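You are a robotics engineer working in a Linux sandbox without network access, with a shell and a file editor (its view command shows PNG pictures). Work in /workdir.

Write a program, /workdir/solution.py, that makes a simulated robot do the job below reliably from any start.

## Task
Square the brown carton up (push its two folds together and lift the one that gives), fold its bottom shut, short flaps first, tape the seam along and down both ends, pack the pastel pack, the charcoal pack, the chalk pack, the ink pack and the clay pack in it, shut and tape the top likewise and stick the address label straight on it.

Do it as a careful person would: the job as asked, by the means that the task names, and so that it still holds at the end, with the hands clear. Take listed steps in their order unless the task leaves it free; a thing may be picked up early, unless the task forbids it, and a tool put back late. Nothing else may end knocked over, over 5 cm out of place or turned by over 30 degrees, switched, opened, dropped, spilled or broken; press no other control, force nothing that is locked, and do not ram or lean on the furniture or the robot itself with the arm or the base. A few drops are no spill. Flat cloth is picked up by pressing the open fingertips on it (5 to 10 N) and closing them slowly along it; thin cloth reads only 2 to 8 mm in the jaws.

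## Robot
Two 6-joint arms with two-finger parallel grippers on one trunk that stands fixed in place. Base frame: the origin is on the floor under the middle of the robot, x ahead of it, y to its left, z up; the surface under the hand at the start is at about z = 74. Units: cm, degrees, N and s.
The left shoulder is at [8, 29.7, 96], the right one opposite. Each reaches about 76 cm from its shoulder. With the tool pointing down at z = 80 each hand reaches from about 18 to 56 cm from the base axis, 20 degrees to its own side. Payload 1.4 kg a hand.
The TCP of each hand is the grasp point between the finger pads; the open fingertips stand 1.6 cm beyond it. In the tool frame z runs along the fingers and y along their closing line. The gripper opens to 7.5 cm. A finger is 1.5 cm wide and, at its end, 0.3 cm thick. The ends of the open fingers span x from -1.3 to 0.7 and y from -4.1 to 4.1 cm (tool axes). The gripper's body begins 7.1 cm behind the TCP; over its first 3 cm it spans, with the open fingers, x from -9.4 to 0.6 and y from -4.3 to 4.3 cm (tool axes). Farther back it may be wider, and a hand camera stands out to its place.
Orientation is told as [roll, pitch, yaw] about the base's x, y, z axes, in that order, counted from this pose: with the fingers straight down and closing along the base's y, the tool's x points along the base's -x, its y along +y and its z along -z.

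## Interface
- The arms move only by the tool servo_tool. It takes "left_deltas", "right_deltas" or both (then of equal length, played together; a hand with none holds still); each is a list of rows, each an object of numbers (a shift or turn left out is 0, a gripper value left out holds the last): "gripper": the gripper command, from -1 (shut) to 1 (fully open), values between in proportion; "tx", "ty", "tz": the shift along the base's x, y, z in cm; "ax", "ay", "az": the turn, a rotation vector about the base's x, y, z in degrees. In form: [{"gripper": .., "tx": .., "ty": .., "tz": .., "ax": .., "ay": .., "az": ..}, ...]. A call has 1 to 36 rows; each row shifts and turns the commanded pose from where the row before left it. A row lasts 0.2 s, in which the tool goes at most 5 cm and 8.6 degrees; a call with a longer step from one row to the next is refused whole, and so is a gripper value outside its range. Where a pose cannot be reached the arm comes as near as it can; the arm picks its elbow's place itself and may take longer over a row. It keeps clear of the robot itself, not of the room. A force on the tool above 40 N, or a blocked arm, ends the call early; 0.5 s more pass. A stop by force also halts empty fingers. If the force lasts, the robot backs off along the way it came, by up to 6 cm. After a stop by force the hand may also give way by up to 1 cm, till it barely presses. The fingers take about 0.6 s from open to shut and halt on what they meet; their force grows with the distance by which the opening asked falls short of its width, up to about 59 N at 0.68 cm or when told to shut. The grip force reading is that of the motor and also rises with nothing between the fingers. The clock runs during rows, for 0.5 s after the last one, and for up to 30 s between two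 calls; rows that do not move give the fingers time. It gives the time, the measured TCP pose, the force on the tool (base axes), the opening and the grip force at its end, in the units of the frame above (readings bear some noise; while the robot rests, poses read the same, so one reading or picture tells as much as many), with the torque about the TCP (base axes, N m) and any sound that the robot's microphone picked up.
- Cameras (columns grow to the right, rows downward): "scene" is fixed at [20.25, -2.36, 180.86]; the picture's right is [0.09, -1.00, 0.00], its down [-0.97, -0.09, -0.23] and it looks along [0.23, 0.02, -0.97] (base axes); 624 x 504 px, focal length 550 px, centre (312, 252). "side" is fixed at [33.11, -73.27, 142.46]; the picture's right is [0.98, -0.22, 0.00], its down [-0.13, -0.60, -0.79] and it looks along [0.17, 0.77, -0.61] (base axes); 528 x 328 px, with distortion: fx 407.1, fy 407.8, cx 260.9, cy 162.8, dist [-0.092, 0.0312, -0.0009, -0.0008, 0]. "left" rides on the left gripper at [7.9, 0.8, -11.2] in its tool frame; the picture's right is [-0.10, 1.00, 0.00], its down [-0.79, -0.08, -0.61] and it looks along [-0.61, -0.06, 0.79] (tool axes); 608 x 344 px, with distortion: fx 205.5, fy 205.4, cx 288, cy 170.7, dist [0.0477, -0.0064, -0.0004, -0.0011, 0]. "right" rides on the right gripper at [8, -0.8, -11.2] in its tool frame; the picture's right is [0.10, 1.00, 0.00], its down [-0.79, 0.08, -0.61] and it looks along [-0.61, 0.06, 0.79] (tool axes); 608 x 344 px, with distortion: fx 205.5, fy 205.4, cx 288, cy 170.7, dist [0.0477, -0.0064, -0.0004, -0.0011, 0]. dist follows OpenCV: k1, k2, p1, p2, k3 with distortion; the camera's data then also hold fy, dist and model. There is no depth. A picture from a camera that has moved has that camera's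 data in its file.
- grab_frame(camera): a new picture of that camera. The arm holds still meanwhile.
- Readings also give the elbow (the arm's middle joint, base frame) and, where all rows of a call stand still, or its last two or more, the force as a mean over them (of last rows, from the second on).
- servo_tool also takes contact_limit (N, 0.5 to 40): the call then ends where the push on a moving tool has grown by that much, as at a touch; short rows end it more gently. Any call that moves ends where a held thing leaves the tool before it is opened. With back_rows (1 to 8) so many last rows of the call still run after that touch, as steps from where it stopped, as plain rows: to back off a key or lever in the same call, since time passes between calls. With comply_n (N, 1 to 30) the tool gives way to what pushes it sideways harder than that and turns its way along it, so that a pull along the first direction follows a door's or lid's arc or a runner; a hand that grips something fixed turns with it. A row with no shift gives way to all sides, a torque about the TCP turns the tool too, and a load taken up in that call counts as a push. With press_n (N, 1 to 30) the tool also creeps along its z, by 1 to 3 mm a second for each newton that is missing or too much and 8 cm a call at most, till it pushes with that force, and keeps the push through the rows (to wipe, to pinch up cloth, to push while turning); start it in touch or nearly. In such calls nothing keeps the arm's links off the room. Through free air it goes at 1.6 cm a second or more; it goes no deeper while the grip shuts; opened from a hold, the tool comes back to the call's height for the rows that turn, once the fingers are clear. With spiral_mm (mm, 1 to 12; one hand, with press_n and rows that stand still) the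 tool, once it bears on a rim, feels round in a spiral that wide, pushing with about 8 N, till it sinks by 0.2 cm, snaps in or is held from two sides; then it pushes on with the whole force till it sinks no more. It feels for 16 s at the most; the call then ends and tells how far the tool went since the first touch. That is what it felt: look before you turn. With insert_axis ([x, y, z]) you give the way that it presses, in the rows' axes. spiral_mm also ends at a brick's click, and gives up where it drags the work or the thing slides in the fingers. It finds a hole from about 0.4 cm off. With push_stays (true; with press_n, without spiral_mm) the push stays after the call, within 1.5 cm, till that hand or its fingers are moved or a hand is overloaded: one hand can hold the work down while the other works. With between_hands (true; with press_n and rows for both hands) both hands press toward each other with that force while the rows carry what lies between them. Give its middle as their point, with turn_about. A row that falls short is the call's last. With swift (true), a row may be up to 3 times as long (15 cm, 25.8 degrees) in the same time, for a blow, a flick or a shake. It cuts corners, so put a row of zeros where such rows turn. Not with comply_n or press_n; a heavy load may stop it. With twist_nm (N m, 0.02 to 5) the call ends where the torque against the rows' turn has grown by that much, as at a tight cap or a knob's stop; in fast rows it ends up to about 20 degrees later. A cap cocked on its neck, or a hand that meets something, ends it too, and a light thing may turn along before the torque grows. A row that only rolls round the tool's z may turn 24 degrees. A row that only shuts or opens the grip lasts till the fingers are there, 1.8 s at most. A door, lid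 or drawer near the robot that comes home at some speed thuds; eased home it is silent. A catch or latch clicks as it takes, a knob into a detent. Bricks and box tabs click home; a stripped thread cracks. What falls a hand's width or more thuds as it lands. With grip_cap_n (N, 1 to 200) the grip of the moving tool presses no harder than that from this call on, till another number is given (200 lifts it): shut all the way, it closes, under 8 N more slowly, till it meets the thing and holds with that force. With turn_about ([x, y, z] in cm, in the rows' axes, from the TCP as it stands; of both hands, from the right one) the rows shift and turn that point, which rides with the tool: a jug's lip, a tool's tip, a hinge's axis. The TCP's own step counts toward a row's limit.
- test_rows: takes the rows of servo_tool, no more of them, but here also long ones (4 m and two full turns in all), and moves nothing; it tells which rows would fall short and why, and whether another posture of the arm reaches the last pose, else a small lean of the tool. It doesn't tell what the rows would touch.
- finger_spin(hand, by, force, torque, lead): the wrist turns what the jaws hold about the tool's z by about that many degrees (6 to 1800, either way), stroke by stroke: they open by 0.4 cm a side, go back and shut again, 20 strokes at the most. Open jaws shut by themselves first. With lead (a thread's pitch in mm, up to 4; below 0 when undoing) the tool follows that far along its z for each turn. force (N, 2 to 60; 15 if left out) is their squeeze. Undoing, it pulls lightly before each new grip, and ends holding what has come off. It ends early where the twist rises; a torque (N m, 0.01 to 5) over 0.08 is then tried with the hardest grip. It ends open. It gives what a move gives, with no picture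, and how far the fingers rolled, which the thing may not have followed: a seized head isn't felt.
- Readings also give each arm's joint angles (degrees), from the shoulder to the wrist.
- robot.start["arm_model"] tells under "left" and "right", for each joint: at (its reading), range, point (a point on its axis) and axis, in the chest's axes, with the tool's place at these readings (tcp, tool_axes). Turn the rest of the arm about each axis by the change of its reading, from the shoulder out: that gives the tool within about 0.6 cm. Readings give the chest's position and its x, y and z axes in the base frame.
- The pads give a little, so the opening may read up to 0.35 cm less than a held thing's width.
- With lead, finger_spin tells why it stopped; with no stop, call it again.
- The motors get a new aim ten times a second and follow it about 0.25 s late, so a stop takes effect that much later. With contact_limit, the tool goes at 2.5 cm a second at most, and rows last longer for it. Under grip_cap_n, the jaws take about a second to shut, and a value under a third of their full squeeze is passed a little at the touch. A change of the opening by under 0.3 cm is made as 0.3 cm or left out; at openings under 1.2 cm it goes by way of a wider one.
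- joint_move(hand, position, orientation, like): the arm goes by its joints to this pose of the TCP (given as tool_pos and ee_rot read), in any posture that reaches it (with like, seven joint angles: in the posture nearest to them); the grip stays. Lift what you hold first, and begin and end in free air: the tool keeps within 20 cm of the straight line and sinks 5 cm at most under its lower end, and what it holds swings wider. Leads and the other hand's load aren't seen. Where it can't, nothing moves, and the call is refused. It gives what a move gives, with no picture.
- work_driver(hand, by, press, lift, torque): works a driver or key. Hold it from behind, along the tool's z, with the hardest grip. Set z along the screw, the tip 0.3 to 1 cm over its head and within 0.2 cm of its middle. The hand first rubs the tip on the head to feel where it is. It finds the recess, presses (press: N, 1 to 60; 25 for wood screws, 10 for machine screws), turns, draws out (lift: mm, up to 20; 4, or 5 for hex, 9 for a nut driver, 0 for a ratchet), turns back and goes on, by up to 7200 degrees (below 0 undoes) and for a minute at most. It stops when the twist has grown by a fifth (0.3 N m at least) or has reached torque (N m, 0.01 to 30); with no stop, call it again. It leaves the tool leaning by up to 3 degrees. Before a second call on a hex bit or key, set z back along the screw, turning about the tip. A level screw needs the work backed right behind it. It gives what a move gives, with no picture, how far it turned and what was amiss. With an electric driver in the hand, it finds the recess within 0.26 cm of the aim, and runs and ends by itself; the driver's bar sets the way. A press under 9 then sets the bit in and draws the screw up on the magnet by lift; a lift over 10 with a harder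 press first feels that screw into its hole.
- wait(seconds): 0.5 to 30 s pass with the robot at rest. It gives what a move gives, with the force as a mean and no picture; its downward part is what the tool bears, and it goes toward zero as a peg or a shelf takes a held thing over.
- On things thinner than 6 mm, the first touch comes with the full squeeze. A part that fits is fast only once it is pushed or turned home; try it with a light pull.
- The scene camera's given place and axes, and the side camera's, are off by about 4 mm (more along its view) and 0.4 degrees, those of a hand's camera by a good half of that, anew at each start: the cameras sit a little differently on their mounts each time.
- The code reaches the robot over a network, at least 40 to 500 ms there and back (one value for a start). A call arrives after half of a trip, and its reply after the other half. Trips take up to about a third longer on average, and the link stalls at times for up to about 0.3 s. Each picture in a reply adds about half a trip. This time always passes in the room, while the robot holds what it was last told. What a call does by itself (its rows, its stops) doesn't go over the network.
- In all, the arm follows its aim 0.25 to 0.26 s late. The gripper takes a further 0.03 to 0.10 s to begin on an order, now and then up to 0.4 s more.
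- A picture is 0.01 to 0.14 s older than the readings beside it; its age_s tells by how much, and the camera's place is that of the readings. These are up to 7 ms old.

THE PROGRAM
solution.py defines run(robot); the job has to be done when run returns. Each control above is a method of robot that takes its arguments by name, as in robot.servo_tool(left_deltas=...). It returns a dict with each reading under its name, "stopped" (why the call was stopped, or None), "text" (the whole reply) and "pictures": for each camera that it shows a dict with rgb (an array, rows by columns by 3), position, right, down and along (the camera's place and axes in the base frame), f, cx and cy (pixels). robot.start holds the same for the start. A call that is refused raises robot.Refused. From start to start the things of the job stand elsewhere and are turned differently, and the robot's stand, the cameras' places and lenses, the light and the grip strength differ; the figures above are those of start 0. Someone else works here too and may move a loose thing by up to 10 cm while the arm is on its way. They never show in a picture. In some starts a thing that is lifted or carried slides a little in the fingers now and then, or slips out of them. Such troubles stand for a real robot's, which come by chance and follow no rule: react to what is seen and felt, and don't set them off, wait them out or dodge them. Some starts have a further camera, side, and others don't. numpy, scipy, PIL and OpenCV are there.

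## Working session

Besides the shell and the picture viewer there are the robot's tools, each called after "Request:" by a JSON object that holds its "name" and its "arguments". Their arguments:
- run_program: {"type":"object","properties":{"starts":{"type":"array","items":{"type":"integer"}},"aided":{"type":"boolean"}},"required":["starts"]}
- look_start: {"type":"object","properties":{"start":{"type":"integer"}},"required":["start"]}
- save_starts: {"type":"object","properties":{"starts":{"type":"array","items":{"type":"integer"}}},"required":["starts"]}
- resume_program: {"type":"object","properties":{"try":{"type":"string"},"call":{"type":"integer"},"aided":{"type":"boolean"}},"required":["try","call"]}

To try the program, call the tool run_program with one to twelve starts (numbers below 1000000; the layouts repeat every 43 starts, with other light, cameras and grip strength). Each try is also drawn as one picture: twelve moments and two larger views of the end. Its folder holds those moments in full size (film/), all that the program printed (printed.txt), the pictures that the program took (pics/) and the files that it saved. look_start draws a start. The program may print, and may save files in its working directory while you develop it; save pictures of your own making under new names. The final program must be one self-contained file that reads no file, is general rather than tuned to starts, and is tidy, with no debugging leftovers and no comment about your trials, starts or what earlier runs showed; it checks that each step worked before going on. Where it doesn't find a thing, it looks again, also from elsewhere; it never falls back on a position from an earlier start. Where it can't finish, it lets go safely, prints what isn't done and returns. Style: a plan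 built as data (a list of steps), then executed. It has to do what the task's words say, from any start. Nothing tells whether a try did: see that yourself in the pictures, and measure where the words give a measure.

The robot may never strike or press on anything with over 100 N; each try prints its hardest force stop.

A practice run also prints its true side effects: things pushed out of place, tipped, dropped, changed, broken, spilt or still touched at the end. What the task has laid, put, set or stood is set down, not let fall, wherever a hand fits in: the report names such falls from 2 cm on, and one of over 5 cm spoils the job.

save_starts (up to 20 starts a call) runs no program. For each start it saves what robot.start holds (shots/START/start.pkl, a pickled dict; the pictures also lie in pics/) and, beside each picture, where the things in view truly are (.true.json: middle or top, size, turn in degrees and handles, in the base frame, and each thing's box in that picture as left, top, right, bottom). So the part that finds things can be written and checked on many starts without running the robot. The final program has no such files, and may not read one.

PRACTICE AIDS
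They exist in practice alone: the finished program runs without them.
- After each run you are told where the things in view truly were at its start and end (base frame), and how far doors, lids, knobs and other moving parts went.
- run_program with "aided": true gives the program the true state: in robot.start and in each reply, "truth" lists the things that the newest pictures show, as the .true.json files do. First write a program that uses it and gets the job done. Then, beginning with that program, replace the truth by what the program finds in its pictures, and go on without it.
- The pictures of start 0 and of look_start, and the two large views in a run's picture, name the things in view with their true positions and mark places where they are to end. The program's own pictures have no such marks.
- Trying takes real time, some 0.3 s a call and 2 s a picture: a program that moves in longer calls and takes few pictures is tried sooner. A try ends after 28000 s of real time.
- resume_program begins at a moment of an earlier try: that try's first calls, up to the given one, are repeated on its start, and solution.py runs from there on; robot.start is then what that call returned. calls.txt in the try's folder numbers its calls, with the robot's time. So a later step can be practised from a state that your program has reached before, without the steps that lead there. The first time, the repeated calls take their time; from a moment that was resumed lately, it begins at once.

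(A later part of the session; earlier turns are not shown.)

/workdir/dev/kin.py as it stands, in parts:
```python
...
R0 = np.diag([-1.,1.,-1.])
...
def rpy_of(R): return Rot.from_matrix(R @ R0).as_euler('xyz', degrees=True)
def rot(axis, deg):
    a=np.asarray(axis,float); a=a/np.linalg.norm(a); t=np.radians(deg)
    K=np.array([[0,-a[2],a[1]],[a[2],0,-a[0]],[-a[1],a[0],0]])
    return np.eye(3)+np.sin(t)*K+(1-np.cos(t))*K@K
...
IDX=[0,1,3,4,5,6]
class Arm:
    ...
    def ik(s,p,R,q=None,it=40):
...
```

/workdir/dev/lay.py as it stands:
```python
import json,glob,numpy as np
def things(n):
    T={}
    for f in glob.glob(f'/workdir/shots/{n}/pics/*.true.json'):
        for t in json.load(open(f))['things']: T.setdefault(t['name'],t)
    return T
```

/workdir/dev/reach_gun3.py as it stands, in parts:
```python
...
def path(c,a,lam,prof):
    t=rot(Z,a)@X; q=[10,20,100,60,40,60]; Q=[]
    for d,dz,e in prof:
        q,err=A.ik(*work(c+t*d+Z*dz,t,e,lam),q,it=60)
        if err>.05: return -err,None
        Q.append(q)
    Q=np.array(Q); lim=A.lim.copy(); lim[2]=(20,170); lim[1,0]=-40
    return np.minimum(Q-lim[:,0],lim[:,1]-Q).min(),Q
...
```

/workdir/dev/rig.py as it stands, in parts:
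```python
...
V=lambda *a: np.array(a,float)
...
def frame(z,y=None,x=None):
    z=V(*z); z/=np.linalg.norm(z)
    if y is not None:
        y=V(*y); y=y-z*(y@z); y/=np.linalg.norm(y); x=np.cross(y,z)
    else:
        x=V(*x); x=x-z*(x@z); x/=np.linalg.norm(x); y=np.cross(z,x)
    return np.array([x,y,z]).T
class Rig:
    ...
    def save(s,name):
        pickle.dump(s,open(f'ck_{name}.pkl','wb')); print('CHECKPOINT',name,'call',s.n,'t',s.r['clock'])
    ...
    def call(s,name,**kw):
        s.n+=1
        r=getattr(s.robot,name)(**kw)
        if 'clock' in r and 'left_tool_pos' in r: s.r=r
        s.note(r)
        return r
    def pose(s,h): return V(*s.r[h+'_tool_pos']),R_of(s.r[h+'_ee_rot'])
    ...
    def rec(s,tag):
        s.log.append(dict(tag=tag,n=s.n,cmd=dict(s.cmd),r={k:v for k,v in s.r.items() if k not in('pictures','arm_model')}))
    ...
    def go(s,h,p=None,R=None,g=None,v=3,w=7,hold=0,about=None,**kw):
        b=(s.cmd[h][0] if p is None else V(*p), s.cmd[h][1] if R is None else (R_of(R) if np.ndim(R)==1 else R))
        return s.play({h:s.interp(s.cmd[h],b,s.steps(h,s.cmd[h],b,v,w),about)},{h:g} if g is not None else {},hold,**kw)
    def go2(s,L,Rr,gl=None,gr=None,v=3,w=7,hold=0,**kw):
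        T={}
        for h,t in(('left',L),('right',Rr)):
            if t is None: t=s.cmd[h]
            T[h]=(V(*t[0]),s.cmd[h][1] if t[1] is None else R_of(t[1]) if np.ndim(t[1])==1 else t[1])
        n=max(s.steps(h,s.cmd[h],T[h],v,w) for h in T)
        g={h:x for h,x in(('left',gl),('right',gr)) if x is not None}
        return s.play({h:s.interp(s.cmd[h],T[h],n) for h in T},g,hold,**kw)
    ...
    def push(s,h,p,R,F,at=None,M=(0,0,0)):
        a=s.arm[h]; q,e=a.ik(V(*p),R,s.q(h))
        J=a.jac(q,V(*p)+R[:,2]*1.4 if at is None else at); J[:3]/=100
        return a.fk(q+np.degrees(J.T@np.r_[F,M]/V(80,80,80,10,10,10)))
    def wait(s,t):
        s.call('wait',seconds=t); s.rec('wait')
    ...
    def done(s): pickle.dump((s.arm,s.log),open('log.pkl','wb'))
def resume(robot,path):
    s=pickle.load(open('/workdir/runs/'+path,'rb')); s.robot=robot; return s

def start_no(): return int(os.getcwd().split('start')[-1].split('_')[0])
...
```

Request:
{"name": "run_program", "arguments": {"starts": [33,16,39], "aided": true}}

```text
start 33: the program ran to its end; ended at 63 s after 43 calls; force stops 0; side effects: none; picture: runs/025_start33/film.png
truly, at the start (base frame, cm): brown carton middle [45.7, 9.4, 74.2], turned -87.0 degrees; pastel pack middle [47.9, 31.4, 75.2], turned -123.0 degrees; brown carton inside top [41.2, 9.1, 81.8], turned -87.0 degrees; charcoal pack middle [35.6, 31.7, 75.1], turned 169.0 degrees; chalk pack middle [63.8, 10.4, 75.4], turned 27.0 degrees; ink pack middle [44.9, 42.2, 76.0], turned 73.0 degrees; clay pack middle [64.4, 23.1, 75.2], turned 26.0 degrees; address label middle [68.4, -13.6, 81.5], turned -78.0 degrees; yellow t-shirt middle [48.1, -47.8, 77.2], its own corners (two of the hem, then the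 upper outer ends) [[48.9, -59.4, 74.2], [51.4, -45.5, 74.1], [43.4, -46.8, 74.1], [50.9, -51.8, 76.3]], the middle of its top edge [47.0, -55.8, 77.8], 20% lying open; red tape gun middle [42.7, -25.2, 76.9], turned -7.0 degrees; brown carton left bottom flap middle [37.0, 12.5, 74.8], turned to 0.0 degrees (shut 90.0, open 0.0); brown carton front bottom flap middle [36.8, 8.9, 74.2], turned to 0.0 degrees (shut 90.0, open 0.0); brown carton left wall middle [45.5, 12.9, 74.8], turned to 2.0 degrees (shut 90.0, open 0.0); brown carton right bottom flap middle [38.1, -9.5, 74.4], turned to -0.0 degrees (shut 90.0, open 0.0); brown carton left top flap middle [54.0, 13.3, 74.8], turned to 0.0 degrees (shut 90.0, open 0.0); brown carton back bottom flap middle [37.5, -6.0, 75.1], turned to 0.0 degrees (shut 90.0, open 0.0)
truly, at the end (base frame, cm): brown carton middle [45.3, 20.4, 85.3], turned -86.0 degrees; pastel pack middle [47.9, 31.4, 75.2], turned -123.0 degrees; brown carton inside top [41.3, 12.5, 86.1], turned -86.0 degrees; charcoal pack middle [35.6, 31.7, 75.1], turned 169.0 degrees; chalk pack middle [63.8, 10.4, 75.4], turned 27.0 degrees; ink pack middle [44.9, 42.2, 76.0], turned 73.0 degrees; clay pack middle [64.4, 23.1, 75.2], turned 26.0 degrees; address label middle [68.4, -13.6, 81.5], turned -78.0 degrees; brown carton left wall middle [45.7, 13.9, 96.4], turned to 84.1 degrees (shut 90.0, open 0.0); brown carton left top flap middle [54.2, 14.5, 96.4], turned to 0.0 degrees (shut 90.0, open 0.0); brown carton left bottom flap middle [37.2, 13.3, 96.4], turned to 0.0 degrees (shut 90.0, open 0.0); red tape gun middle [42.7, -25.3, 76.9], turned -8.0 degrees; brown carton back wall middle [46.3, 5.1, 85.3], turned to 95.9 degrees (shut 90.0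, open 0.0); brown carton back top flap middle [55.1, 5.7, 85.3], turned to -0.2 degrees (shut 90.0, open 0.0); brown carton back bottom flap middle [37.4, 4.5, 85.3], turned to 0.0 degrees (shut 90.0, open 0.0); brown carton front top flap middle [54.1, 21.0, 85.3], turned to 1.0 degrees (shut 90.0, open 0.0)
truly, parts that move: brown carton left bottom flap turns from 90 (shut) to 0 (open) degrees: 0 at the start, 0 to 0 on the way, 0 at the end; brown carton front bottom flap turns from 90 (shut) to 0 (open) degrees: 0 at the start, 0 to 0 on the way, 0 at the end; brown carton left wall turns from 90 (shut) to 0 (open) degrees: 2 at the start, 2 to 135 on the way, 84.1 at the end; brown carton right bottom flap turns from 90 (shut) to 0 (open) degrees: -0 at the start, -0 to -0 on the way, -0 at the end; brown carton left top flap turns from 90 (shut) to 0 (open) degrees: 0 at the start, 0 to 0 on the way, 0 at the end; brown carton back bottom flap turns from 90 (shut) to 0 (open) degrees: 0 at the start, 0 to 0 on the way, 0 at the end; brown carton right wall turns from 90 (shut) to 0 (open) degrees: 2 at the start, 2 to 87.9 on the way, 87 at the end; brown carton back wall turns from 90 (shut) to 0 (open) degrees: 178 at the start, 45 to 178 on the way, 95.9 at the end
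steps 7 h 0.26 table 73.95 74.13  tips 74.15 74.65 gap 36.2  8:2/0.1 10:2/-0.0 12:2/-0.1 14:5/-0.3 16:36/-1.9 
CHECKPOINT gave call 20 t 34.2
gave ang 35.7 lw [45.3, 11.9, 86.5] -86.0 tipL [45.21 18.6  85.59] tipR [ 47.63 -14.04  75.53] gap 34.2 F [-1.8, 12.7, 4.0] 
50 ang 47.6 lw [45.7, 9.7, 90.2] -87.0 tipL [45.58 17.16 89.02] tipR [ 47.5  -13.62  75.31] gap 33.7 F [1.5, 7.9, 4.6] 
65 ang 60.6 lw [46.2, 9.2, 93.5] -88.0 tipL [46.15 16.62 93.07] tipR [47.42 -9.88 74.79] gap 32.2 F [1.2, 7.2, 6.6] 
82 ang 75.1 lw [46.5, 7.7, 95.9] -87.0 tipL [47.71 15.1  95.86] tipR [47.8  -6.19 74.66] gap 30.0 F [1.9, 5.2, 9.2] 
press ang 87.9 lw [46.7, 2.4, 96.6] -88.0 tipL [48.16  9.93 96.96] tipR [47.81 -6.44 74.63] gap 27.7 F [-1.9, 1.6, 9.0] 
away ang 87.1 lw [46.7, 2.3, 96.5] -88.0 tipL [48.18  9.77 96.95] tipR [ 49.45 -25.47  88.4 ] gap 36.3 F [-3.0, 1.4, 8.6] 
100 ang 100.4 lw [47.0, -2.8, 96.2] 93.0 tipL [48.4   4.56 96.84] tipR [ 48.76 -25.56  88.67] gap 31.2 F [-1.6, 0.1, 6.0] 
120 ang 119.8 lw [47.3, -9.7, 93.6] 93.0 tipL [48.79 -2.49 94.37] tipR [ 48.77 -25.56  88.68] gap 23.8 F [-1.2, -0.4, 4.2] 
137 ang 135.0 lw [47.4, -12.8, 90.0] 93.0 tipL [48.76 -6.19 90.87] tipR [ 48.78 -25.57  88.69] gap 19.5 F [-3.2, 2.5, 7.3] 
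free ang 84.2 lw [45.7, 13.9, 96.4] -86.0 tipL [48.36 11.12 97.81] tipR [ 48.81 -25.59  88.73] gap 37.8 F [3.9, -0.5, 0.8] 
CHECKPOINT sq call 43 t 62.1

start 16: the program crashed; ended at 16 s after 8 calls; force stops 0; side effects: parcel is still touched; parcel left is still touched; parcel back is still touched; picture: runs/025_start16/film.png
truly, at the start (base frame, cm): brown carton middle [50.5, 5.5, 74.2], turned -90.0 degrees; pastel pack middle [38.3, 22.4, 75.2], turned 107.0 degrees; brown carton inside top [46.0, 5.5, 81.8], turned -90.0 degrees; charcoal pack middle [44.0, 35.0, 75.1], turned -93.0 degrees; chalk pack middle [48.6, 22.9, 75.4], turned -11.0 degrees; ink pack middle [53.8, 36.6, 76.0], turned -18.0 degrees; clay pack middle [74.2, 21.0, 75.2], turned -14.0 degrees; address label middle [74.5, -21.0, 81.5], turned -90.0 degrees; brown carton back bottom flap middle [41.6, -9.5, 75.1], turned to 0.0 degrees (shut 90.0, open 0.0); brown carton front bottom flap middle [41.6, 5.5, 74.2], turned to 0.0 degrees (shut 90.0, open 0.0); brown carton right bottom flap middle [42.0, -13.0, 74.4], turned to -0.0 degrees (shut 90.0, open 0.0); brown carton left bottom flap middle [42.0, 9.0, 74.8], turned to 0.0 degrees (shut 90.0, open 0.0); brown carton back wall middle [50.5, -9.5, 75.1], turned to 178.0 degrees (shut 90.0, open 0.0); brown carton right wall middle [50.5, -13.0, 74.4], turned to 2.0 degrees (shut 90.0, open 0.0); brown carton left wall middle [50.5, 9.0, 74.8], turned to 2.0 degrees (shut 90.0, open 0.0); brown carton left top flap middle [59.0, 9.0, 74.8], turned to 0.0 degrees (shut 90.0, open 0.0)
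truly, at the end (base frame, cm): brown carton middle [50.0, 6.2, 80.5], turned -88.0 degrees; pastel pack middle [38.3, 22.4, 75.2], turned 107.0 degrees; brown carton inside top [45.5, 4.2, 87.8], turned -88.0 degrees; charcoal pack middle [44.0, 35.0, 75.1], turned -93.0 degrees; chalk pack middle [48.6, 22.9, 75.4], turned -11.0 degrees; ink pack middle [53.8, 36.6, 76.0], turned -18.0 degrees; clay pack middle [74.2, 21.0, 75.2], turned -14.0 degrees; address label middle [74.5, -21.0, 81.5], turned -90.0 degrees; brown carton right wall middle [50.6, -11.8, 76.2], turned to 2.0 degrees (shut 90.0, open 0.0); brown carton left wall middle [49.9, 9.4, 82.0], turned to 2.0 degrees (shut 90.0, open 0.0); brown carton left top flap middle [58.4, 9.6, 82.2], turned to 0.0 degrees (shut 90.0, open 0.0); red tape gun middle [52.4, -29.6, 76.9], turned 2.0 degrees; brown carton back wall middle [50.5, -8.6, 77.7], turned to 178.0 degrees (shut 90.0, open 0.0); brown carton front top flap middle [58.9, 6.4, 80.7], turned to 0.0 degrees (shut 90.0, open 0.0); brown carton back top flap middle [59.4, -8.3, 77.9], turned to 0.0 degrees (shut 90.0, open 0.0); brown carton right bottom flap middle [42.1, -12.0, 76.0], turned to -0.0 degrees (shut 90.0, open 0.0)
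truly, parts that move: brown carton back bottom flap turns from 90 (shut) to 0 (open) degrees: 0 at the start, 0 to 0 on the way, 0 at the end; brown carton front bottom flap turns from 90 (shut) to 0 (open) degrees: 0 at the start, 0 to 0 on the way, 0 at the end; brown carton right bottom flap turns from 90 (shut) to 0 (open) degrees: -0 at the start, -0 to -0 on the way, -0 at the end; brown carton left bottom flap turns from 90 (shut) to 0 (open) degrees: 0 at the start, 0 to 0 on the way, 0 at the end; brown carton back wall turns from 90 (shut) to 0 (open) degrees: 178 at the start, 178 to 178 on the way, 178 at the end; brown carton right wall turns from 90 (shut) to 0 (open) degrees: 2 at the start, 2 to 2 on the way, 2 at the end; brown carton left wall turns from 90 (shut) to 0 (open) degrees: 2 at the start, 2 to 2 on the way, 2 at the end; brown carton left top flap turns from 90 (shut) to 0 (open) degrees: 0 at the start, 0 to 0 on the way, 0 at the end
steps 1 h 0.24 table 74.12 74.50  tips 75.03 74.41 gap 35.8 Traceback (most recent call last):
  File "<frozen runpy>", line 203, in _run_module_as_main
  File "<frozen runpy>", line 88, in _run_code
  File "solution.py", line 9, in run
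    if square(g,T['centre'],T['yaw'],hh=hh,dx={16:4,4:2}.get(start_no(),0)): break
       ~~~~~~^^^^^^^^^^^^^^^^^^^^^^^^^^^^^^^^^^^^^^^^^^^^^^^^^^^^^^^^^^^^^^
  File "/workdir/dev/stage_a.py", line 33, in square
    both(p,b,l0+al+10,F); s+=' %d:%.0f/%.1f'%(F,ang(),np.linalg.norm(tip('left')-tip('right'))-g0)
    ~~~~^^^^^^^^^^^^^^^^
  File "/workdir/dev/stage_a.py", line 20, in both
    g.go2(L(pl,RL(la),d*F),Rt(pr,RR(0),-d*F-Z*dr),v=1,w=3,hold=1,**k)
    ~~~~~^^^^^^^^^^^^^^^^^^^^^^^^^^^^^^^^^^^^^^^^^^^^^^^^^^^^^^^^^^^^
  File "/workdir/dev/rig.py", line 86, in go2
    return s.play({h:s.interp(s.cmd[h],T[h],n) for h in T},g,hold,**kw)
           ~~~~~~^^^^^^^^^^^^^^^^^^^^^^^^^^^^^^^^^^^^^^^^^^^^^^^^^^^^^^
  File "/workdir/dev/rig.py", line 58, in play
    if e>0.1 or q[2]<12: raise RuntimeError(f'unreachable {h} row {j} {b[0]} {rpy_of(b[1])} q{q} e{e}')
                         ^^^^^^^^^^^^^^^^^^^^^^^^^^^^^^^^^^^^^^^^^^^^^^^^^^^^^^^^^^^^^^^^^^^^^^^^^^^^^^
RuntimeError: unreachable right row 0 [ 54.14 -13.88  77.14] [ 8.38 -2.01  1.08] q[14.83 87.03  8.16 80.87 82.34 13.86] e0.006601003590412815

start 39: the program ran to its end; ended at 46 s after 42 calls; force stops 0; side effects: none; picture: runs/025_start39/film.png
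truly, at the start (base frame, cm): brown carton middle [33.1, 3.2, 74.2], turned -80.0 degrees; pastel pack middle [41.2, 26.0, 75.2], turned -178.0 degrees; brown carton inside top [28.7, 2.5, 81.8], turned -80.0 degrees; charcoal pack middle [30.7, 37.0, 75.1], turned 94.0 degrees; chalk pack middle [55.1, 13.8, 75.4], turned -60.0 degrees; ink pack middle [63.8, 33.4, 76.0], turned -92.0 degrees; clay pack middle [63.3, 2.5, 75.2], turned -75.0 degrees; address label middle [68.5, -21.7, 81.5], turned -100.0 degrees; brown carton front bottom flap middle [24.3, 1.8, 74.2], turned to 0.0 degrees (shut 90.0, open 0.0); brown carton left bottom flap middle [24.1, 5.3, 74.8], turned to 0.0 degrees (shut 90.0, open 0.0); brown carton back bottom flap middle [26.8, -13.0, 75.1], turned to 0.0 degrees (shut 90.0, open 0.0); brown carton left wall middle [32.5, 6.7, 74.8], turned to 2.0 degrees (shut 90.0, open 0.0); brown carton back wall middle [35.6, -11.5, 75.1], turned to 178.0 degrees (shut 90.0, open 0.0); brown carton right bottom flap middle [27.8, -16.4, 74.4], turned to -0.0 degrees (shut 90.0, open 0.0); brown carton right wall middle [36.2, -15.0, 74.4], turned to 2.0 degrees (shut 90.0, open 0.0); brown carton front top flap middle [41.8, 4.7, 74.2], turned to 0.0 degrees (shut 90.0, open 0.0)
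truly, at the end (base frame, cm): brown carton middle [32.2, -0.8, 89.4], turned 102.0 degrees; pastel pack middle [41.2, 26.0, 75.2], turned -178.0 degrees; brown carton inside top [27.9, -1.7, 81.7], turned 102.0 degrees; charcoal pack middle [30.7, 37.0, 75.1], turned 94.0 degrees; chalk pack middle [55.1, 13.8, 75.4], turned -60.0 degrees; ink pack middle [63.8, 33.4, 76.0], turned -92.0 degrees; clay pack middle [63.3, 2.5, 75.2], turned -75.0 degrees; address label middle [68.5, -21.7, 81.5], turned -100.0 degrees; brown carton front top flap middle [40.9, 1.1, 89.4], turned to -0.0 degrees (shut 90.0, open 0.0); brown carton front bottom flap middle [23.5, -2.6, 89.4], turned to -0.0 degrees (shut 90.0, open 0.0); red tape gun middle [41.9, -30.9, 76.9], turned 13.0 degrees; brown carton right wall middle [29.7, 11.2, 81.8], turned to 82.3 degrees (shut 90.0, open 0.0); brown carton left wall middle [34.3, -10.7, 81.8], turned to 82.3 degrees (shut 90.0, open 0.0); brown carton right top flap middle [38.1, 12.9, 81.8], turned to 0.7 degrees (shut 90.0, open 0.0); brown carton left top flap middle [42.6, -9.0, 81.8], turned to 0.1 degrees (shut 90.0, open 0.0); brown carton right bottom flap middle [21.4, 9.4, 81.8], turned to 0.1 degrees (shut 90.0, open 0.0)
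truly, parts that move: brown carton front bottom flap turns from 90 (shut) to 0 (open) degrees: 0 at the start, 0 to 0 on the way, -0 at the end; brown carton left bottom flap turns from 90 (shut) to 0 (open) degrees: 0 at the start, 0 to 0 on the way, 0 at the end; brown carton back bottom flap turns from 90 (shut) to 0 (open) degrees: 0 at the start, 0 to 0.9 on the way, 0.9 at the end; brown carton left wall turns from 90 (shut) to 0 (open) degrees: 2 at the start, 2 to 135 on the way, 82.3 at the end; brown carton back wall turns from 90 (shut) to 0 (open) degrees: 178 at the start, 45 to 178 on the way, 96 at the end; brown carton right bottom flap turns from 90 (shut) to 0 (open) degrees: -0 at the start, -0 to 0.1 on the way, 0.1 at the end; brown carton right wall turns from 90 (shut) to 0 (open) degrees: 2 at the start, 2 to 91.3 on the way, 82.3 at the end; brown carton front top flap turns from 90 (shut) to 0 (open) degrees: 0 at the start, 0 to 0 on the way, -0 at the end
steps 7 h 0.29 table 74.15 73.97  tips 74.57 74.00 gap 36.4  8:2/0.8 10:2/0.7 12:2/0.6 14:2/0.6 16:33/-0.8 
CHECKPOINT gave call 19 t 25.3
gave ang 33.2 lw [32.7, 5.7, 86.2] -81.0 tipL [31.09 12.36 86.3 ] tipR [ 36.79 -20.66  74.1 ] gap 35.7 F [0.2, 13.8, 5.1] 
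50 ang 43.6 lw [33.1, 3.4, 89.4] -81.0 tipL [31.31 10.73 89.11] tipR [ 36.81 -20.74  74.09] gap 35.3 F [0.5, 10.3, 7.9] 
65 ang 57.8 lw [33.3, 2.8, 92.9] -82.0 tipL [31.72  9.94 92.87] tipR [ 36.06 -17.68  74.24] gap 33.6 F [-1.3, 8.6, 7.3] 
82 ang 71.2 lw [33.8, 0.6, 95.4] -82.0 tipL [32.18  7.64 95.36] tipR [ 36.   -15.25  74.23] gap 31.4 F [-3.2, 5.7, 8.3] 
press ang 91.3 lw [34.9, -7.1, 96.8] -82.0 tipL [33.07  0.08 97.12] tipR [ 36.35 -15.27  74.33] gap 27.7 F [-1.2, 1.7, 12.2] 
away ang 89.4 lw [34.9, -7.3, 96.5] -82.0 tipL [33.13 -0.18 97.15] tipR [ 40.23 -33.86  88.46] gap 35.5 F [-1.8, 1.4, 10.3] 
100 ang 103.2 lw [35.7, -12.5, 96.0] 98.0 tipL [33.98 -5.4  96.74] tipR [ 39.48 -33.82  88.67] gap 30.1 F [-2.2, 0.6, 7.0] 
120 ang 131.5 lw [36.7, -17.3, 91.0] 100.0 tipL [ 35.29 -11.64  93.49] tipR [ 39.49 -33.83  88.67] gap 23.1 F [-2.4, 1.7, 2.1] 
137 ang 135.0 lw [36.9, -19.4, 83.8] 103.0 tipL [ 35.69 -14.17  88.44] tipR [ 39.49 -33.84  88.68] gap 20.0 F [-3.7, 4.1, 2.3] 
free ang 82.3 lw [34.3, -10.7, 81.8] 102.0 tipL [33.46  1.43 97.63] tipR [ 39.53 -33.87  88.69] gap 36.9 F [3.4, -2.3, 0.9] 
CHECKPOINT sq call 42 t 45.6
```

```bash
cd /workdir
cat > dev/stage_a2.py <<'EOF'
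from rig import *
def bend(g,c,yaw,zb,W=3.5):
    ang=lambda: g.truth['brown carton left wall']['now']
    Rc=rot(Z,yaw+90); u=Rc@-Y
    OL=V(-0.3,W/2,1.6); OR=V(-0.3,0,1.6); OFF={'left':OL,'right':OR}
    def tip(h,o=None): p,R=g.pose(h); return p+R@(OFF[h] if o is None else o)
    RL=lambda a,p=0: Rc@rot(X,-a)@rot(Y,-p)@R0; RR=lambda a,p=0: Rc@rot(X,a)@rot(Y,-p)@R0
    def L(p,R,F=(0,0,0),o=OL): return g.push('left',p-R@o,R,V(*F),at=p)
    def Rt(p,R,F=(0,0,0),o=OR): return g.push('right',p-R@o,R,V(*F),at=p)
    def state(tag):
        g.call('grab_frame',camera='scene'); T=g.truth
        print(tag,'ang',ang(),'lw',T['brown carton left wall']['centre'],T['brown carton']['yaw'],'tipL',tip('left'),'tipR',tip('right'),'F',g.r['left_force'],g.r['right_force'],g.r['stopped'] or '')
    b0=tip('right'); b0[2]=zb+0.9
    pitch=np.clip((c[0]-34)*2,0,25)
    seat=lambda a: V(-0.3,0,1.6-W/2/np.tan(np.radians(a)/2))
    rad=lambda th: -np.cos(np.radians(th))*u+np.sin(np.radians(th))*Z
    def left(th,b,fr,ft=None,dr=0):
        t=np.radians(th); B=b-u*15.3; r=rad(th); P=B+(22.2+dr)*r+Z*.2
        d=b-P; D=np.linalg.norm(d); F=(min(12,50*D/330/np.sin(t))*d/D if ft is None else ft*rad(th+90))-fr*r
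        k=min(1,(th-35)/45)
        R=RL(min(60,90-th/2),pitch*k)
        return L(P,R,F,OL*(1-k)+k*seat(th)),F
    for th,sh,lr in ((50,3,4),(65,8,15),(80,13,28)):
        b=b0-u*sh
        P,F=left(th,b,1)
        g.go2(P,Rt(b,RR(lr),-u*(F@u+1.5)),v=1.5,w=3); state(th)
    b=tip('right'); b[2]=zb+0.2
    g.go2(left(86,b,3,1.5)[0],Rt(b,RR(30),-u*1.5)); state('press')
    dr=np.linalg.norm(tip('left',seat(88))-Z*.2-(b-u*15.3))-22.2; print('dr %.2f'%dr)
    g.go('right',g.cmd['right'][0]+u*6+Z*5,v=2)
    def right(th,back=0):
        R=RR(45+(th-90)*0.3,pitch); T=b+22.2*rad(th)+Z*(.2+dr*.5)
        return Rt(T-R[:,2]*back,R,o=seat(180-th*0.8-18)+V(0,0,0.5))
    g.go('right',*right(88,7),g=W/3.75-1); g.go('right',*right(88),v=1.5); state('cage')
    for th in (105,122,138):
        g.go2(left(th,b,3,1.5,dr)[0],right(th),v=2,w=4); state(th)
    for th in (120,105,92):
        g.go2(left(th,b,1.5,0,dr)[0],right(th),v=2,w=4); state(th)
    g.go2((g.cmd['left'][0]-g.cmd['left'][1][:,2]*5,None),(g.cmd['right'][0]-g.cmd['right'][1][:,2]*5,None),v=1.5,hold=2); state('free')
    g.save('sq')
EOF
cat > solution.py <<'EOF'
import sys; sys.path.insert(0,'/workdir/dev')
from rig import *
from lay import things
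from stage_a2 import bend
def run(robot):
    n=start_no(); g=resume(robot,f'025_start{n}/ck_gave.pkl'); g.verbose=False
    try:
        T=things(n)['brown carton']; bend(g,T['centre'],T['yaw'],{33:74.13,39:73.97}[n])
    finally: g.done()
EOF
```

```text
(no output)
```

Request:
{"name": "resume_program", "arguments": {"try": "025_start39", "call": 19, "aided": true}}

```text
start 39: the program ran to its end; ended at 48 s after 26 calls; force stops 0; side effects: none; picture: runs/026_start39/film.png
truly, at the start (base frame, cm): brown carton middle [33.1, 3.2, 74.2], turned -80.0 degrees; pastel pack middle [41.2, 26.0, 75.2], turned -178.0 degrees; brown carton inside top [28.7, 2.5, 81.8], turned -80.0 degrees; charcoal pack middle [30.7, 37.0, 75.1], turned 94.0 degrees; chalk pack middle [55.1, 13.8, 75.4], turned -60.0 degrees; ink pack middle [63.8, 33.4, 76.0], turned -92.0 degrees; clay pack middle [63.3, 2.5, 75.2], turned -75.0 degrees; address label middle [68.5, -21.7, 81.5], turned -100.0 degrees; brown carton front bottom flap middle [24.3, 1.8, 74.2], turned to 0.0 degrees (shut 90.0, open 0.0); brown carton left bottom flap middle [24.1, 5.3, 74.8], turned to 0.0 degrees (shut 90.0, open 0.0); brown carton back bottom flap middle [26.8, -13.0, 75.1], turned to 0.0 degrees (shut 90.0, open 0.0); brown carton left wall middle [32.5, 6.7, 74.8], turned to 2.0 degrees (shut 90.0, open 0.0); brown carton back wall middle [35.6, -11.5, 75.1], turned to 178.0 degrees (shut 90.0, open 0.0); brown carton right bottom flap middle [27.8, -16.4, 74.4], turned to -0.0 degrees (shut 90.0, open 0.0); brown carton right wall middle [36.2, -15.0, 74.4], turned to 2.0 degrees (shut 90.0, open 0.0); brown carton front top flap middle [41.8, 4.7, 74.2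], turned to 0.0 degrees (shut 90.0, open 0.0)
truly, at the end (base frame, cm): brown carton middle [31.3, 11.8, 84.9], turned -79.0 degrees; pastel pack middle [41.2, 26.0, 75.2], turned -178.0 degrees; brown carton inside top [28.4, 3.7, 86.9], turned -79.0 degrees; charcoal pack middle [30.7, 37.0, 75.1], turned 94.0 degrees; chalk pack middle [55.1, 13.8, 75.4], turned -60.0 degrees; ink pack middle [63.8, 33.4, 76.0], turned -92.0 degrees; clay pack middle [63.3, 2.5, 75.2], turned -75.0 degrees; address label middle [68.5, -21.7, 81.5], turned -100.0 degrees; brown carton left wall middle [32.2, 7.1, 95.8], turned to 74.7 degrees (shut 90.0, open 0.0); brown carton left bottom flap middle [23.9, 5.5, 95.8], turned to -0.0 degrees (shut 90.0, open 0.0); brown carton left top flap middle [40.6, 8.8, 95.8], turned to -0.0 degrees (shut 90.0, open 0.0); brown carton front bottom flap middle [22.6, 10.1, 84.9], turned to -0.0 degrees (shut 90.0, open 0.0); brown carton front top flap middle [40.0, 13.6, 84.9], turned to -0.0 degrees (shut 90.0, open 0.0); brown carton back wall middle [34.3, -3.2, 85.0], turned to 105.3 degrees (shut 90.0, open 0.0); brown carton back bottom flap middle [25.6, -5.0, 85.0], turned to -0.0 degrees (shut 90.0, open 0.0); brown carton back top flap middle [43.0, -1.5, 85.0], turned to -0.0 degrees (shut 90.0, open 0.0)
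truly, parts that move: brown carton front bottom flap turns from 90 (shut) to 0 (open) degrees: 0 at the start, 0 to 0 on the way, -0 at the end; brown carton left bottom flap turns from 90 (shut) to 0 (open) degrees: 0 at the start, 0 to 0 on the way, -0 at the end; brown carton back bottom flap turns from 90 (shut) to 0 (open) degrees: 0 at the start, 0 to 0 on the way, -0 at the end; brown carton left wall turns from 90 (shut) to 0 (open) degrees: 2 at the start, 2 to 135 on the way, 74.7 at the end; brown carton back wall turns from 90 (shut) to 0 (open) degrees: 178 at the start, 45 to 178 on the way, 105.3 at the end; brown carton right bottom flap turns from 90 (shut) to 0 (open) degrees: -0 at the start, -0 to 0.1 on the way, 0.1 at the end; brown carton right wall turns from 90 (shut) to 0 (open) degrees: 2 at the start, 2 to 90.8 on the way, 90.7 at the end; brown carton front top flap turns from 90 (shut) to 0 (open) degrees: 0 at the start, 0 to 0 on the way, -0 at the end
50 ang 45.7 lw [32.9, 4.2, 90.0] -82.0 tipL [31.23 11.48 89.69] tipR [ 36.34 -19.61  74.12] F [0.8, 9.5, 7.0] [4.4, -11.7, -2.2] 
65 ang 61.0 lw [33.0, 3.6, 93.6] -83.0 tipL [31.42 10.83 93.45] tipR [ 35.6  -16.02  74.29] F [-2.0, 7.3, 7.0] [2.8, -9.2, -1.2] 
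80 ang 82.3 lw [33.4, 2.4, 96.6] -82.0 tipL [31.71  9.62 96.32] tipR [ 35.21 -10.3   74.56] F [-1.3, 3.9, 9.8] [1.6, -8.0, 0.2] 
press ang 90.8 lw [34.1, -2.4, 96.6] 99.0 tipL [31.76  4.77 97.04] tipR [ 35.44 -10.33  74.53] F [-1.8, 1.5, 9.4] [0.4, -1.5, -0.5] 
dr 2.97
cage ang 90.8 lw [34.1, -2.5, 96.5] 99.0 tipL [31.77  4.61 97.04] tipR [34.89 -9.22 96.83] F [-2.4, 1.2, 9.0] [3.2, 0.5, 0.6] 
105 ang 105.6 lw [35.0, -8.0, 95.7] 99.0 tipL [32.84 -1.27 96.51] tipR [ 36.13 -14.76  96.2 ] F [-2.4, 1.7, 1.6] [-1.4, -0.2, -0.2] 
122 ang 122.6 lw [36.0, -13.9, 93.1] 99.0 tipL [34.53 -7.15 93.95] tipR [ 36.71 -20.08  93.13] F [-3.1, 1.2, 1.2] [-3.7, 0.1, -0.3] 
138 ang 135.0 lw [36.7, -18.7, 89.4] 99.0 tipL [ 35.72 -12.18  90.88] tipR [ 37.42 -23.9   89.03] F [-2.9, 2.0, 2.8] [-3.3, 1.2, -0.6] 
120 ang 128.2 lw [36.1, -12.5, 91.7] 101.0 tipL [34.12 -5.83 92.78] tipR [ 36.88 -19.71  93.68] F [2.8, -3.3, 2.5] [2.8, -1.4, 0.7] 
105 ang 115.0 lw [35.2, -7.7, 94.5] 101.0 tipL [33.34 -0.79 95.42] tipR [ 36.18 -14.79  96.38] F [1.5, -1.4, 2.8] [3.3, -0.4, 0.6] 
92 ang 102.6 lw [34.3, -3.3, 96.0] 101.0 tipL [32.56  3.76 96.8 ] tipR [ 35.34 -10.18  97.24] F [1.9, -1.0, 3.9] [2.9, -0.4, 0.4] 
free ang 75.2 lw [32.3, 7.0, 95.8] -79.0 tipL [31.75  7.63 98.93] tipR [ 35.58 -13.27 100.44] F [0.1, -0.3, -2.3] [-2.1, 0.5, -0.8] 
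CHECKPOINT sq call 45 t 47.9
```

Request:
{"name": "resume_program", "arguments": {"try": "025_start33", "call": 20, "aided": true}}

```text
start 33: the program ran to its end; ended at 67 s after 26 calls; force stops 0; side effects: none; picture: runs/027_start33/film.png
truly, at the start (base frame, cm): brown carton middle [45.7, 9.4, 74.2], turned -87.0 degrees; pastel pack middle [47.9, 31.4, 75.2], turned -123.0 degrees; brown carton inside top [41.2, 9.1, 81.8], turned -87.0 degrees; charcoal pack middle [35.6, 31.7, 75.1], turned 169.0 degrees; chalk pack middle [63.8, 10.4, 75.4], turned 27.0 degrees; ink pack middle [44.9, 42.2, 76.0], turned 73.0 degrees; clay pack middle [64.4, 23.1, 75.2], turned 26.0 degrees; address label middle [68.4, -13.6, 81.5], turned -78.0 degrees; yellow t-shirt middle [48.1, -47.8, 77.2], its own corners (two of the hem, then the upper outer ends) [[48.9, -59.4, 74.2], [51.4, -45.5, 74.1], [43.4, -46.8, 74.1], [50.9, -51.8, 76.3]], the middle of its top edge [47.0, -55.8, 77.8], 20% lying open; red tape gun middle [42.7, -25.2, 76.9], turned -7.0 degrees; brown carton left bottom flap middle [37.0, 12.5, 74.8], turned to 0.0 degrees (shut 90.0, open 0.0); brown carton front bottom flap middle [36.8, 8.9, 74.2], turned to 0.0 degrees (shut 90.0, open 0.0); brown carton left wall middle [45.5, 12.9, 74.8], turned to 2.0 degrees (shut 90.0, open 0.0); brown carton right bottom flap middle [38.1, -9.5, 74.4], turned to -0.0 degrees (shut 90.0, open 0.0); brown carton left top flap middle [54.0, 13.3, 74.8], turned to 0.0 degrees (shut 90.0, open 0.0); brown carton back bottom flap middle [37.5, -6.0, 75.1], turned to 0.0 degrees (shut 90.0, open 0.0)
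truly, at the end (base frame, cm): brown carton middle [44.9, 18.2, 85.1], turned -86.0 degrees; pastel pack middle [47.9, 31.4, 75.2], turned -123.0 degrees; brown carton inside top [41.1, 10.4, 86.7], turned -86.0 degrees; charcoal pack middle [35.6, 31.7, 75.1], turned 169.0 degrees; chalk pack middle [63.8, 10.4, 75.4], turned 27.0 degrees; ink pack middle [44.9, 42.2, 76.0], turned 73.0 degrees; clay pack middle [64.4, 23.1, 75.2], turned 26.0 degrees; address label middle [68.4, -13.6, 81.5], turned -78.0 degrees; brown carton left wall middle [45.3, 12.8, 96.1], turned to 78.0 degrees (shut 90.0, open 0.0); brown carton left bottom flap middle [36.9, 12.2, 96.1], turned to 0.0 degrees (shut 90.0, open 0.0); brown carton left top flap middle [53.8, 13.5, 96.1], turned to 0.0 degrees (shut 90.0, open 0.0); brown carton front bottom flap middle [36.1, 17.5, 85.1], turned to 0.0 degrees (shut 90.0, open 0.0); brown carton front top flap middle [53.8, 18.8, 85.1], turned to 1.0 degrees (shut 90.0, open 0.0); brown carton back wall middle [46.1, 2.9, 85.2], turned to 102.0 degrees (shut 90.0, open 0.0); brown carton back bottom flap middle [37.2, 2.2, 85.2], turned to -0.0 degrees (shut 90.0, open 0.0); brown carton back top flap middle [55.0, 3.6, 85.2], turned to -0.2 degrees (shut 90.0, open 0.0)
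truly, parts that move: brown carton left bottom flap turns from 90 (shut) to 0 (open) degrees: 0 at the start, 0 to 0 on the way, 0 at the end; brown carton front bottom flap turns from 90 (shut) to 0 (open) degrees: 0 at the start, 0 to 0 on the way, 0 at the end; brown carton left wall turns from 90 (shut) to 0 (open) degrees: 2 at the start, 2 to 135 on the way, 78 at the end; brown carton right bottom flap turns from 90 (shut) to 0 (open) degrees: -0 at the start, -0 to -0 on the way, -0 at the end; brown carton left top flap turns from 90 (shut) to 0 (open) degrees: 0 at the start, 0 to 0 on the way, 0 at the end; brown carton back bottom flap turns from 90 (shut) to 0 (open) degrees: 0 at the start, 0 to 0 on the way, -0 at the end; brown carton right wall turns from 90 (shut) to 0 (open) degrees: 2 at the start, 2 to 91.4 on the way, 88.2 at the end; brown carton back wall turns from 90 (shut) to 0 (open) degrees: 178 at the start, 45 to 178 on the way, 102 at the end
50 ang 50.3 lw [45.9, 10.7, 90.9] -87.0 tipL [45.71 18.11 89.62] tipR [ 47.74 -12.1   75.41] F [2.1, 7.8, 4.4] [-3.7, -10.5, -1.3] 
65 ang 66.4 lw [46.2, 10.1, 94.5] -87.0 tipL [46.05 17.54 93.67] tipR [47.52 -7.91 75.39] F [1.8, 5.3, 6.8] [-1.5, -8.0, 0.0] 
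80 ang 79.1 lw [46.5, 10.1, 96.3] -87.0 tipL [47.32 17.56 95.94] tipR [47.83 -3.27 75.19] F [0.7, 4.0, 8.7] [0.1, -6.4, -0.7] 
press ang 91.4 lw [46.8, 5.0, 96.9] -87.0 tipL [47.95 12.55 96.96] tipR [47.92 -3.32 75.  ] F [-1.5, 1.1, 7.0] [-0.3, -1.6, -0.4] 
dr 2.59
cage ang 88.3 lw [46.8, 4.9, 96.5] -87.0 tipL [47.98 12.46 96.94] tipR [47.67 -2.23 97.68] F [-3.7, 1.2, 7.1] [-0.8, -1.3, -0.8] 
105 ang 103.4 lw [46.9, -0.9, 96.0] 91.0 tipL [48.08  6.17 96.71] tipR [48.94 -7.87 95.76] F [-1.9, 0.7, 1.9] [2.8, 0.4, 0.9] 
122 ang 120.2 lw [47.4, -6.8, 93.6] 93.0 tipL [48.52  0.06 94.37] tipR [ 49.36 -13.41  94.06] F [-1.8, 1.0, 2.9] [0.0, 0.0, 1.2] 
138 ang 135.0 lw [47.4, -10.7, 89.4] 94.0 tipL [48.32 -4.09 90.82] tipR [ 49.94 -17.33  89.66] F [-3.2, 3.3, 3.7] [-0.6, -0.5, 0.2] 
120 ang 128.8 lw [46.7, -5.5, 91.7] 94.0 tipL [48.12  1.68 92.75] tipR [ 49.01 -12.73  92.84] F [3.2, -2.5, 1.6] [-0.7, 0.3, -1.4] 
105 ang 114.9 lw [46.4, -1.0, 94.5] 94.0 tipL [47.9   6.46 95.36] tipR [48.56 -7.96 95.08] F [3.6, -1.6, 1.4] [0.5, -0.3, -1.6] 
92 ang 103.3 lw [46.3, 3.2, 96.0] 97.0 tipL [47.89 10.99 96.7 ] tipR [48.26 -3.35 96.93] F [2.8, -1.4, 3.6] [-1.6, -1.0, -1.0] 
free ang 78.2 lw [45.4, 12.7, 96.1] -86.0 tipL [45.91 14.62 98.6 ] tipR [47.04 -6.15 99.78] F [2.8, 0.1, -0.1] [2.4, 1.2, 0.1] 
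CHECKPOINT sq call 46 t 65.8
```

```bash
cd /workdir; python3 - <<'EOF'
s=open('dev/stage_a2.py').read()
s=s.replace("    for th in (120,105,92):\n        g.go2(left(th,b,1.5,0,dr)[0]","    g.wait(20); state('held')\n    for th in (120,100,84):\n        g.go2(left(th,b,2,0,dr)[0]")
s=s.replace("def state(tag):\n","def state(tag):\n        if tag in (50,65,80,'press','cage',105,122): return\n")
open('dev/stage_a2.py','w').write(s)
EOF
```

```text
(no output)
```

Request:
{"name": "resume_program", "arguments": {"try": "025_start39", "call": 19, "aided": true}}

```text
start 39: the program ran to its end; ended at 69 s after 21 calls; force stops 0; side effects: none; picture: runs/028_start39/film.png
truly, at the start (base frame, cm): brown carton middle [33.1, 3.2, 74.2], turned -80.0 degrees; pastel pack middle [41.2, 26.0, 75.2], turned -178.0 degrees; brown carton inside top [28.7, 2.5, 81.8], turned -80.0 degrees; charcoal pack middle [30.7, 37.0, 75.1], turned 94.0 degrees; chalk pack middle [55.1, 13.8, 75.4], turned -60.0 degrees; ink pack middle [63.8, 33.4, 76.0], turned -92.0 degrees; clay pack middle [63.3, 2.5, 75.2], turned -75.0 degrees; address label middle [68.5, -21.7, 81.5], turned -100.0 degrees; brown carton front bottom flap middle [24.3, 1.8, 74.2], turned to 0.0 degrees (shut 90.0, open 0.0); brown carton left bottom flap middle [24.1, 5.3, 74.8], turned to 0.0 degrees (shut 90.0, open 0.0); brown carton back bottom flap middle [26.8, -13.0, 75.1], turned to 0.0 degrees (shut 90.0, open 0.0); brown carton left wall middle [32.5, 6.7, 74.8], turned to 2.0 degrees (shut 90.0, open 0.0); brown carton back wall middle [35.6, -11.5, 75.1], turned to 178.0 degrees (shut 90.0, open 0.0); brown carton right bottom flap middle [27.8, -16.4, 74.4],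 turned to -0.0 degrees (shut 90.0, open 0.0); brown carton right wall middle [36.2, -15.0, 74.4], turned to 2.0 degrees (shut 90.0, open 0.0); brown carton front top flap middle [41.8, 4.7, 74.2], turned to 0.0 degrees (shut 90.0, open 0.0)
truly, at the end (base frame, cm): brown carton middle [31.7, 9.8, 85.4], turned 101.0 degrees; pastel pack middle [41.2, 26.0, 75.2], turned -178.0 degrees; brown carton inside top [28.8, 1.4, 85.2], turned 101.0 degrees; charcoal pack middle [30.7, 37.0, 75.1], turned 94.0 degrees; chalk pack middle [55.1, 13.8, 75.4], turned -60.0 degrees; ink pack middle [63.8, 33.4, 76.0], turned -92.0 degrees; clay pack middle [63.3, 2.5, 75.2], turned -75.0 degrees; address label middle [68.5, -21.7, 81.5], turned -100.0 degrees; brown carton left wall middle [33.2, 2.0, 96.5], turned to 91.3 degrees (shut 90.0, open 0.0); brown carton left bottom flap middle [24.9, 0.4, 96.5], turned to -0.0 degrees (shut 90.0, open 0.0); brown carton left top flap middle [41.5, 3.6, 96.5], turned to -0.0 degrees (shut 90.0, open 0.0); brown carton back wall middle [34.6, -5.3, 85.4], turned to 88.7 degrees (shut 90.0, open 0.0); brown carton front bottom flap middle [23.0, 8.1, 85.4], turned to -0.0 degrees (shut 90.0, open 0.0); brown carton front top flap middle [40.4, 11.5, 85.4], turned to -0.0 degrees (shut 90.0, open 0.0); brown carton back bottom flap middle [25.9, -7.0, 85.4], turned to -0.0 degrees (shut 90.0, open 0.0); brown carton back top flap middle [43.3, -3.6, 85.4], turned to -0.0 degrees (shut 90.0, open 0.0)
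truly, parts that move: brown carton front bottom flap turns from 90 (shut) to 0 (open) degrees: 0 at the start, 0 to 0 on the way, -0 at the end; brown carton left bottom flap turns from 90 (shut) to 0 (open) degrees: 0 at the start, 0 to 0 on the way, -0 at the end; brown carton back bottom flap turns from 90 (shut) to 0 (open) degrees: 0 at the start, 0 to 0 on the way, -0 at the end; brown carton left wall turns from 90 (shut) to 0 (open) degrees: 2 at the start, 2 to 135 on the way, 91.3 at the end; brown carton back wall turns from 90 (shut) to 0 (open) degrees: 178 at the start, 45 to 178 on the way, 88.7 at the end; brown carton right bottom flap turns from 90 (shut) to 0 (open) degrees: -0 at the start, -0 to 0.1 on the way, 0.1 at the end; brown carton right wall turns from 90 (shut) to 0 (open) degrees: 2 at the start, 2 to 2 on the way, 2 at the end; brown carton front top flap turns from 90 (shut) to 0 (open) degrees: 0 at the start, 0 to 0 on the way, -0 at the end
dr 2.96
138 ang 135.0 lw [36.5, -18.3, 89.6] 99.0 tipL [ 35.47 -11.61  90.88] tipR [ 37.51 -23.66  89.21] F [-3.7, 3.1, 2.9] [-3.3, 1.6, -0.1] 
held ang 135.0 lw [36.5, -18.4, 89.6] 99.0 tipL [ 35.46 -11.69  90.89] tipR [ 37.61 -23.74  89.24] F [-2.2, 1.3, 4.6] [-3.0, 1.7, 0.3] 
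120 ang 129.1 lw [36.0, -12.1, 91.4] 101.0 tipL [34.12 -5.45 92.64] tipR [ 36.94 -19.41  93.73] F [2.6, -3.1, 0.3] [2.4, -1.6, -0.5] 
100 ang 112.2 lw [34.7, -5.7, 94.9] 101.0 tipL [33.05  1.28 95.82] tipR [ 35.83 -12.8   96.8 ] F [2.2, -0.7, 1.8] [2.5, -1.0, 0.9] 
84 ang 97.8 lw [33.7, -0.4, 96.3] 101.0 tipL [32.19  6.78 97.01] tipR [34.66 -7.19 97.08] F [1.5, -0.4, 4.1] [2.7, -0.4, 1.5] 
free ang 91.3 lw [33.2, 2.0, 96.5] 101.0 tipL [31.15 11.2  98.43] tipR [ 35.1  -10.08  99.94] F [0.2, -0.6, -1.0] [-1.6, 0.4, -1.5] 
CHECKPOINT sq call 40 t 68.6
```

```bash
cd /workdir
cat > dev/stage_b.py <<'EOF'
from rig import *
SIDE={'left':1,'right':-1}
def grip_pose(c,yaw,h,phi,half=7.85,tau=45):
    s=SIDE[h]; Rc=rot(Z,yaw); y=Rc@Y; d=Rc@rot(Y,phi)@X; t=np.radians(tau)
    R=frame(-s*y*np.sin(t)+d*np.cos(t),x=-s*y*np.cos(t)-d*np.sin(t))
    return c+s*y*half,R
PAD=V(0.5,0,1.5)
def both(g,c,yaw,phi,F=0,out=0,lift=0):
    T=[]
    for h in SIDE:
        p,R=grip_pose(c,yaw,h,phi,7.85+out)
        T.append(g.push(h,p-R@PAD,R,-SIDE[h]*(rot(Z,yaw)@Y)*F+Z*lift,at=p))
    return T
def box(g,tag=''):
    g.call('grab_frame',camera='scene'); T=g.truth; c=T['brown carton']
    w=[(k.replace('brown carton ',''),t['centre']) for k,t in T.items() if k.endswith('wall')]
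    print(tag,'front',c['centre'],c['yaw'],c['tilt'],'ang',T['brown carton left wall']['now'],w,'pads',[np.round(g.pose(h)[0]+g.pose(h)[1]@PAD,1) for h in SIDE],g.r['left_force'],g.r['right_force'],g.r['stopped'] or '')
def move_joint(g,h,p,R,seed):
    q,e=g.arm[h].ik(p,R,seed,it=80); assert e<.1,(h,q,e)
    like=np.zeros(7); like[IDX]=q
    g.call('joint_move',hand=h,position=list(map(float,p)),orientation=list(map(float,rpy_of(R))),like=list(map(float,like))); g.cmd[h]=(p,R); g.rec('jm')
def flip(g,c,yaw,c2,z2,F=4,yaw2=0,p0=30):
    T=both(g,c+Z*6,yaw,p0+15,out=7)
    g.go2(*T,gl=1,gr=1)
    g.go2(*both(g,c,yaw,p0,out=2.5),hold=1); box(g,'pre')
    g.go2(*both(g,c,yaw,p0,F),v=1,hold=2); box(g,'grip')
    zm=74+17.6
    mid=V(c2[0],c2[1],zm)
    g.go2(*both(g,V(*(c[:2]+c2[:2])/2,zm-2),(yaw+yaw2)/2,p0+8,F,lift=.5),v=1.5,w=4); box(g,'lift')
    for k,dz in ((30,0),(45,0),(60,0),(78,-1.5)):
        g.go2(*both(g,mid+Z*dz,yaw2,p0+k,F,lift=.5),v=1.5,w=4); box(g,k)
    g.go2(*both(g,V(c2[0],c2[1],z2+1.5),yaw2,p0+90,F,lift=.5),v=1.5,w=4); box(g,'over')
    g.go2(*both(g,V(c2[0],c2[1],z2-0.7),yaw2,p0+90,F),v=1,w=4,hold=1); box(g,'down')
    g.go2(*both(g,V(c2[0],c2[1],z2),yaw2,p0+90,out=3),v=1,w=4,hold=1); box(g,'free')
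EOF
cat > solution.py <<'EOF'
import sys; sys.path.insert(0,'/workdir/dev')
from rig import *
from stage_b import *
def run(robot):
    g=resume(robot,'028_start39/ck_sq.pkl'); g.verbose=False
    try:
        g.go2((g.cmd['left'][0]+Y*8,None),(g.cmd['right'][0]-Y*8,None))
        flip(g,V(33.15,2.25,85.3),11,V(38,0,0),86.6)
        g.save('up')
    finally: g.done()
EOF
```

```text
(no output)
```

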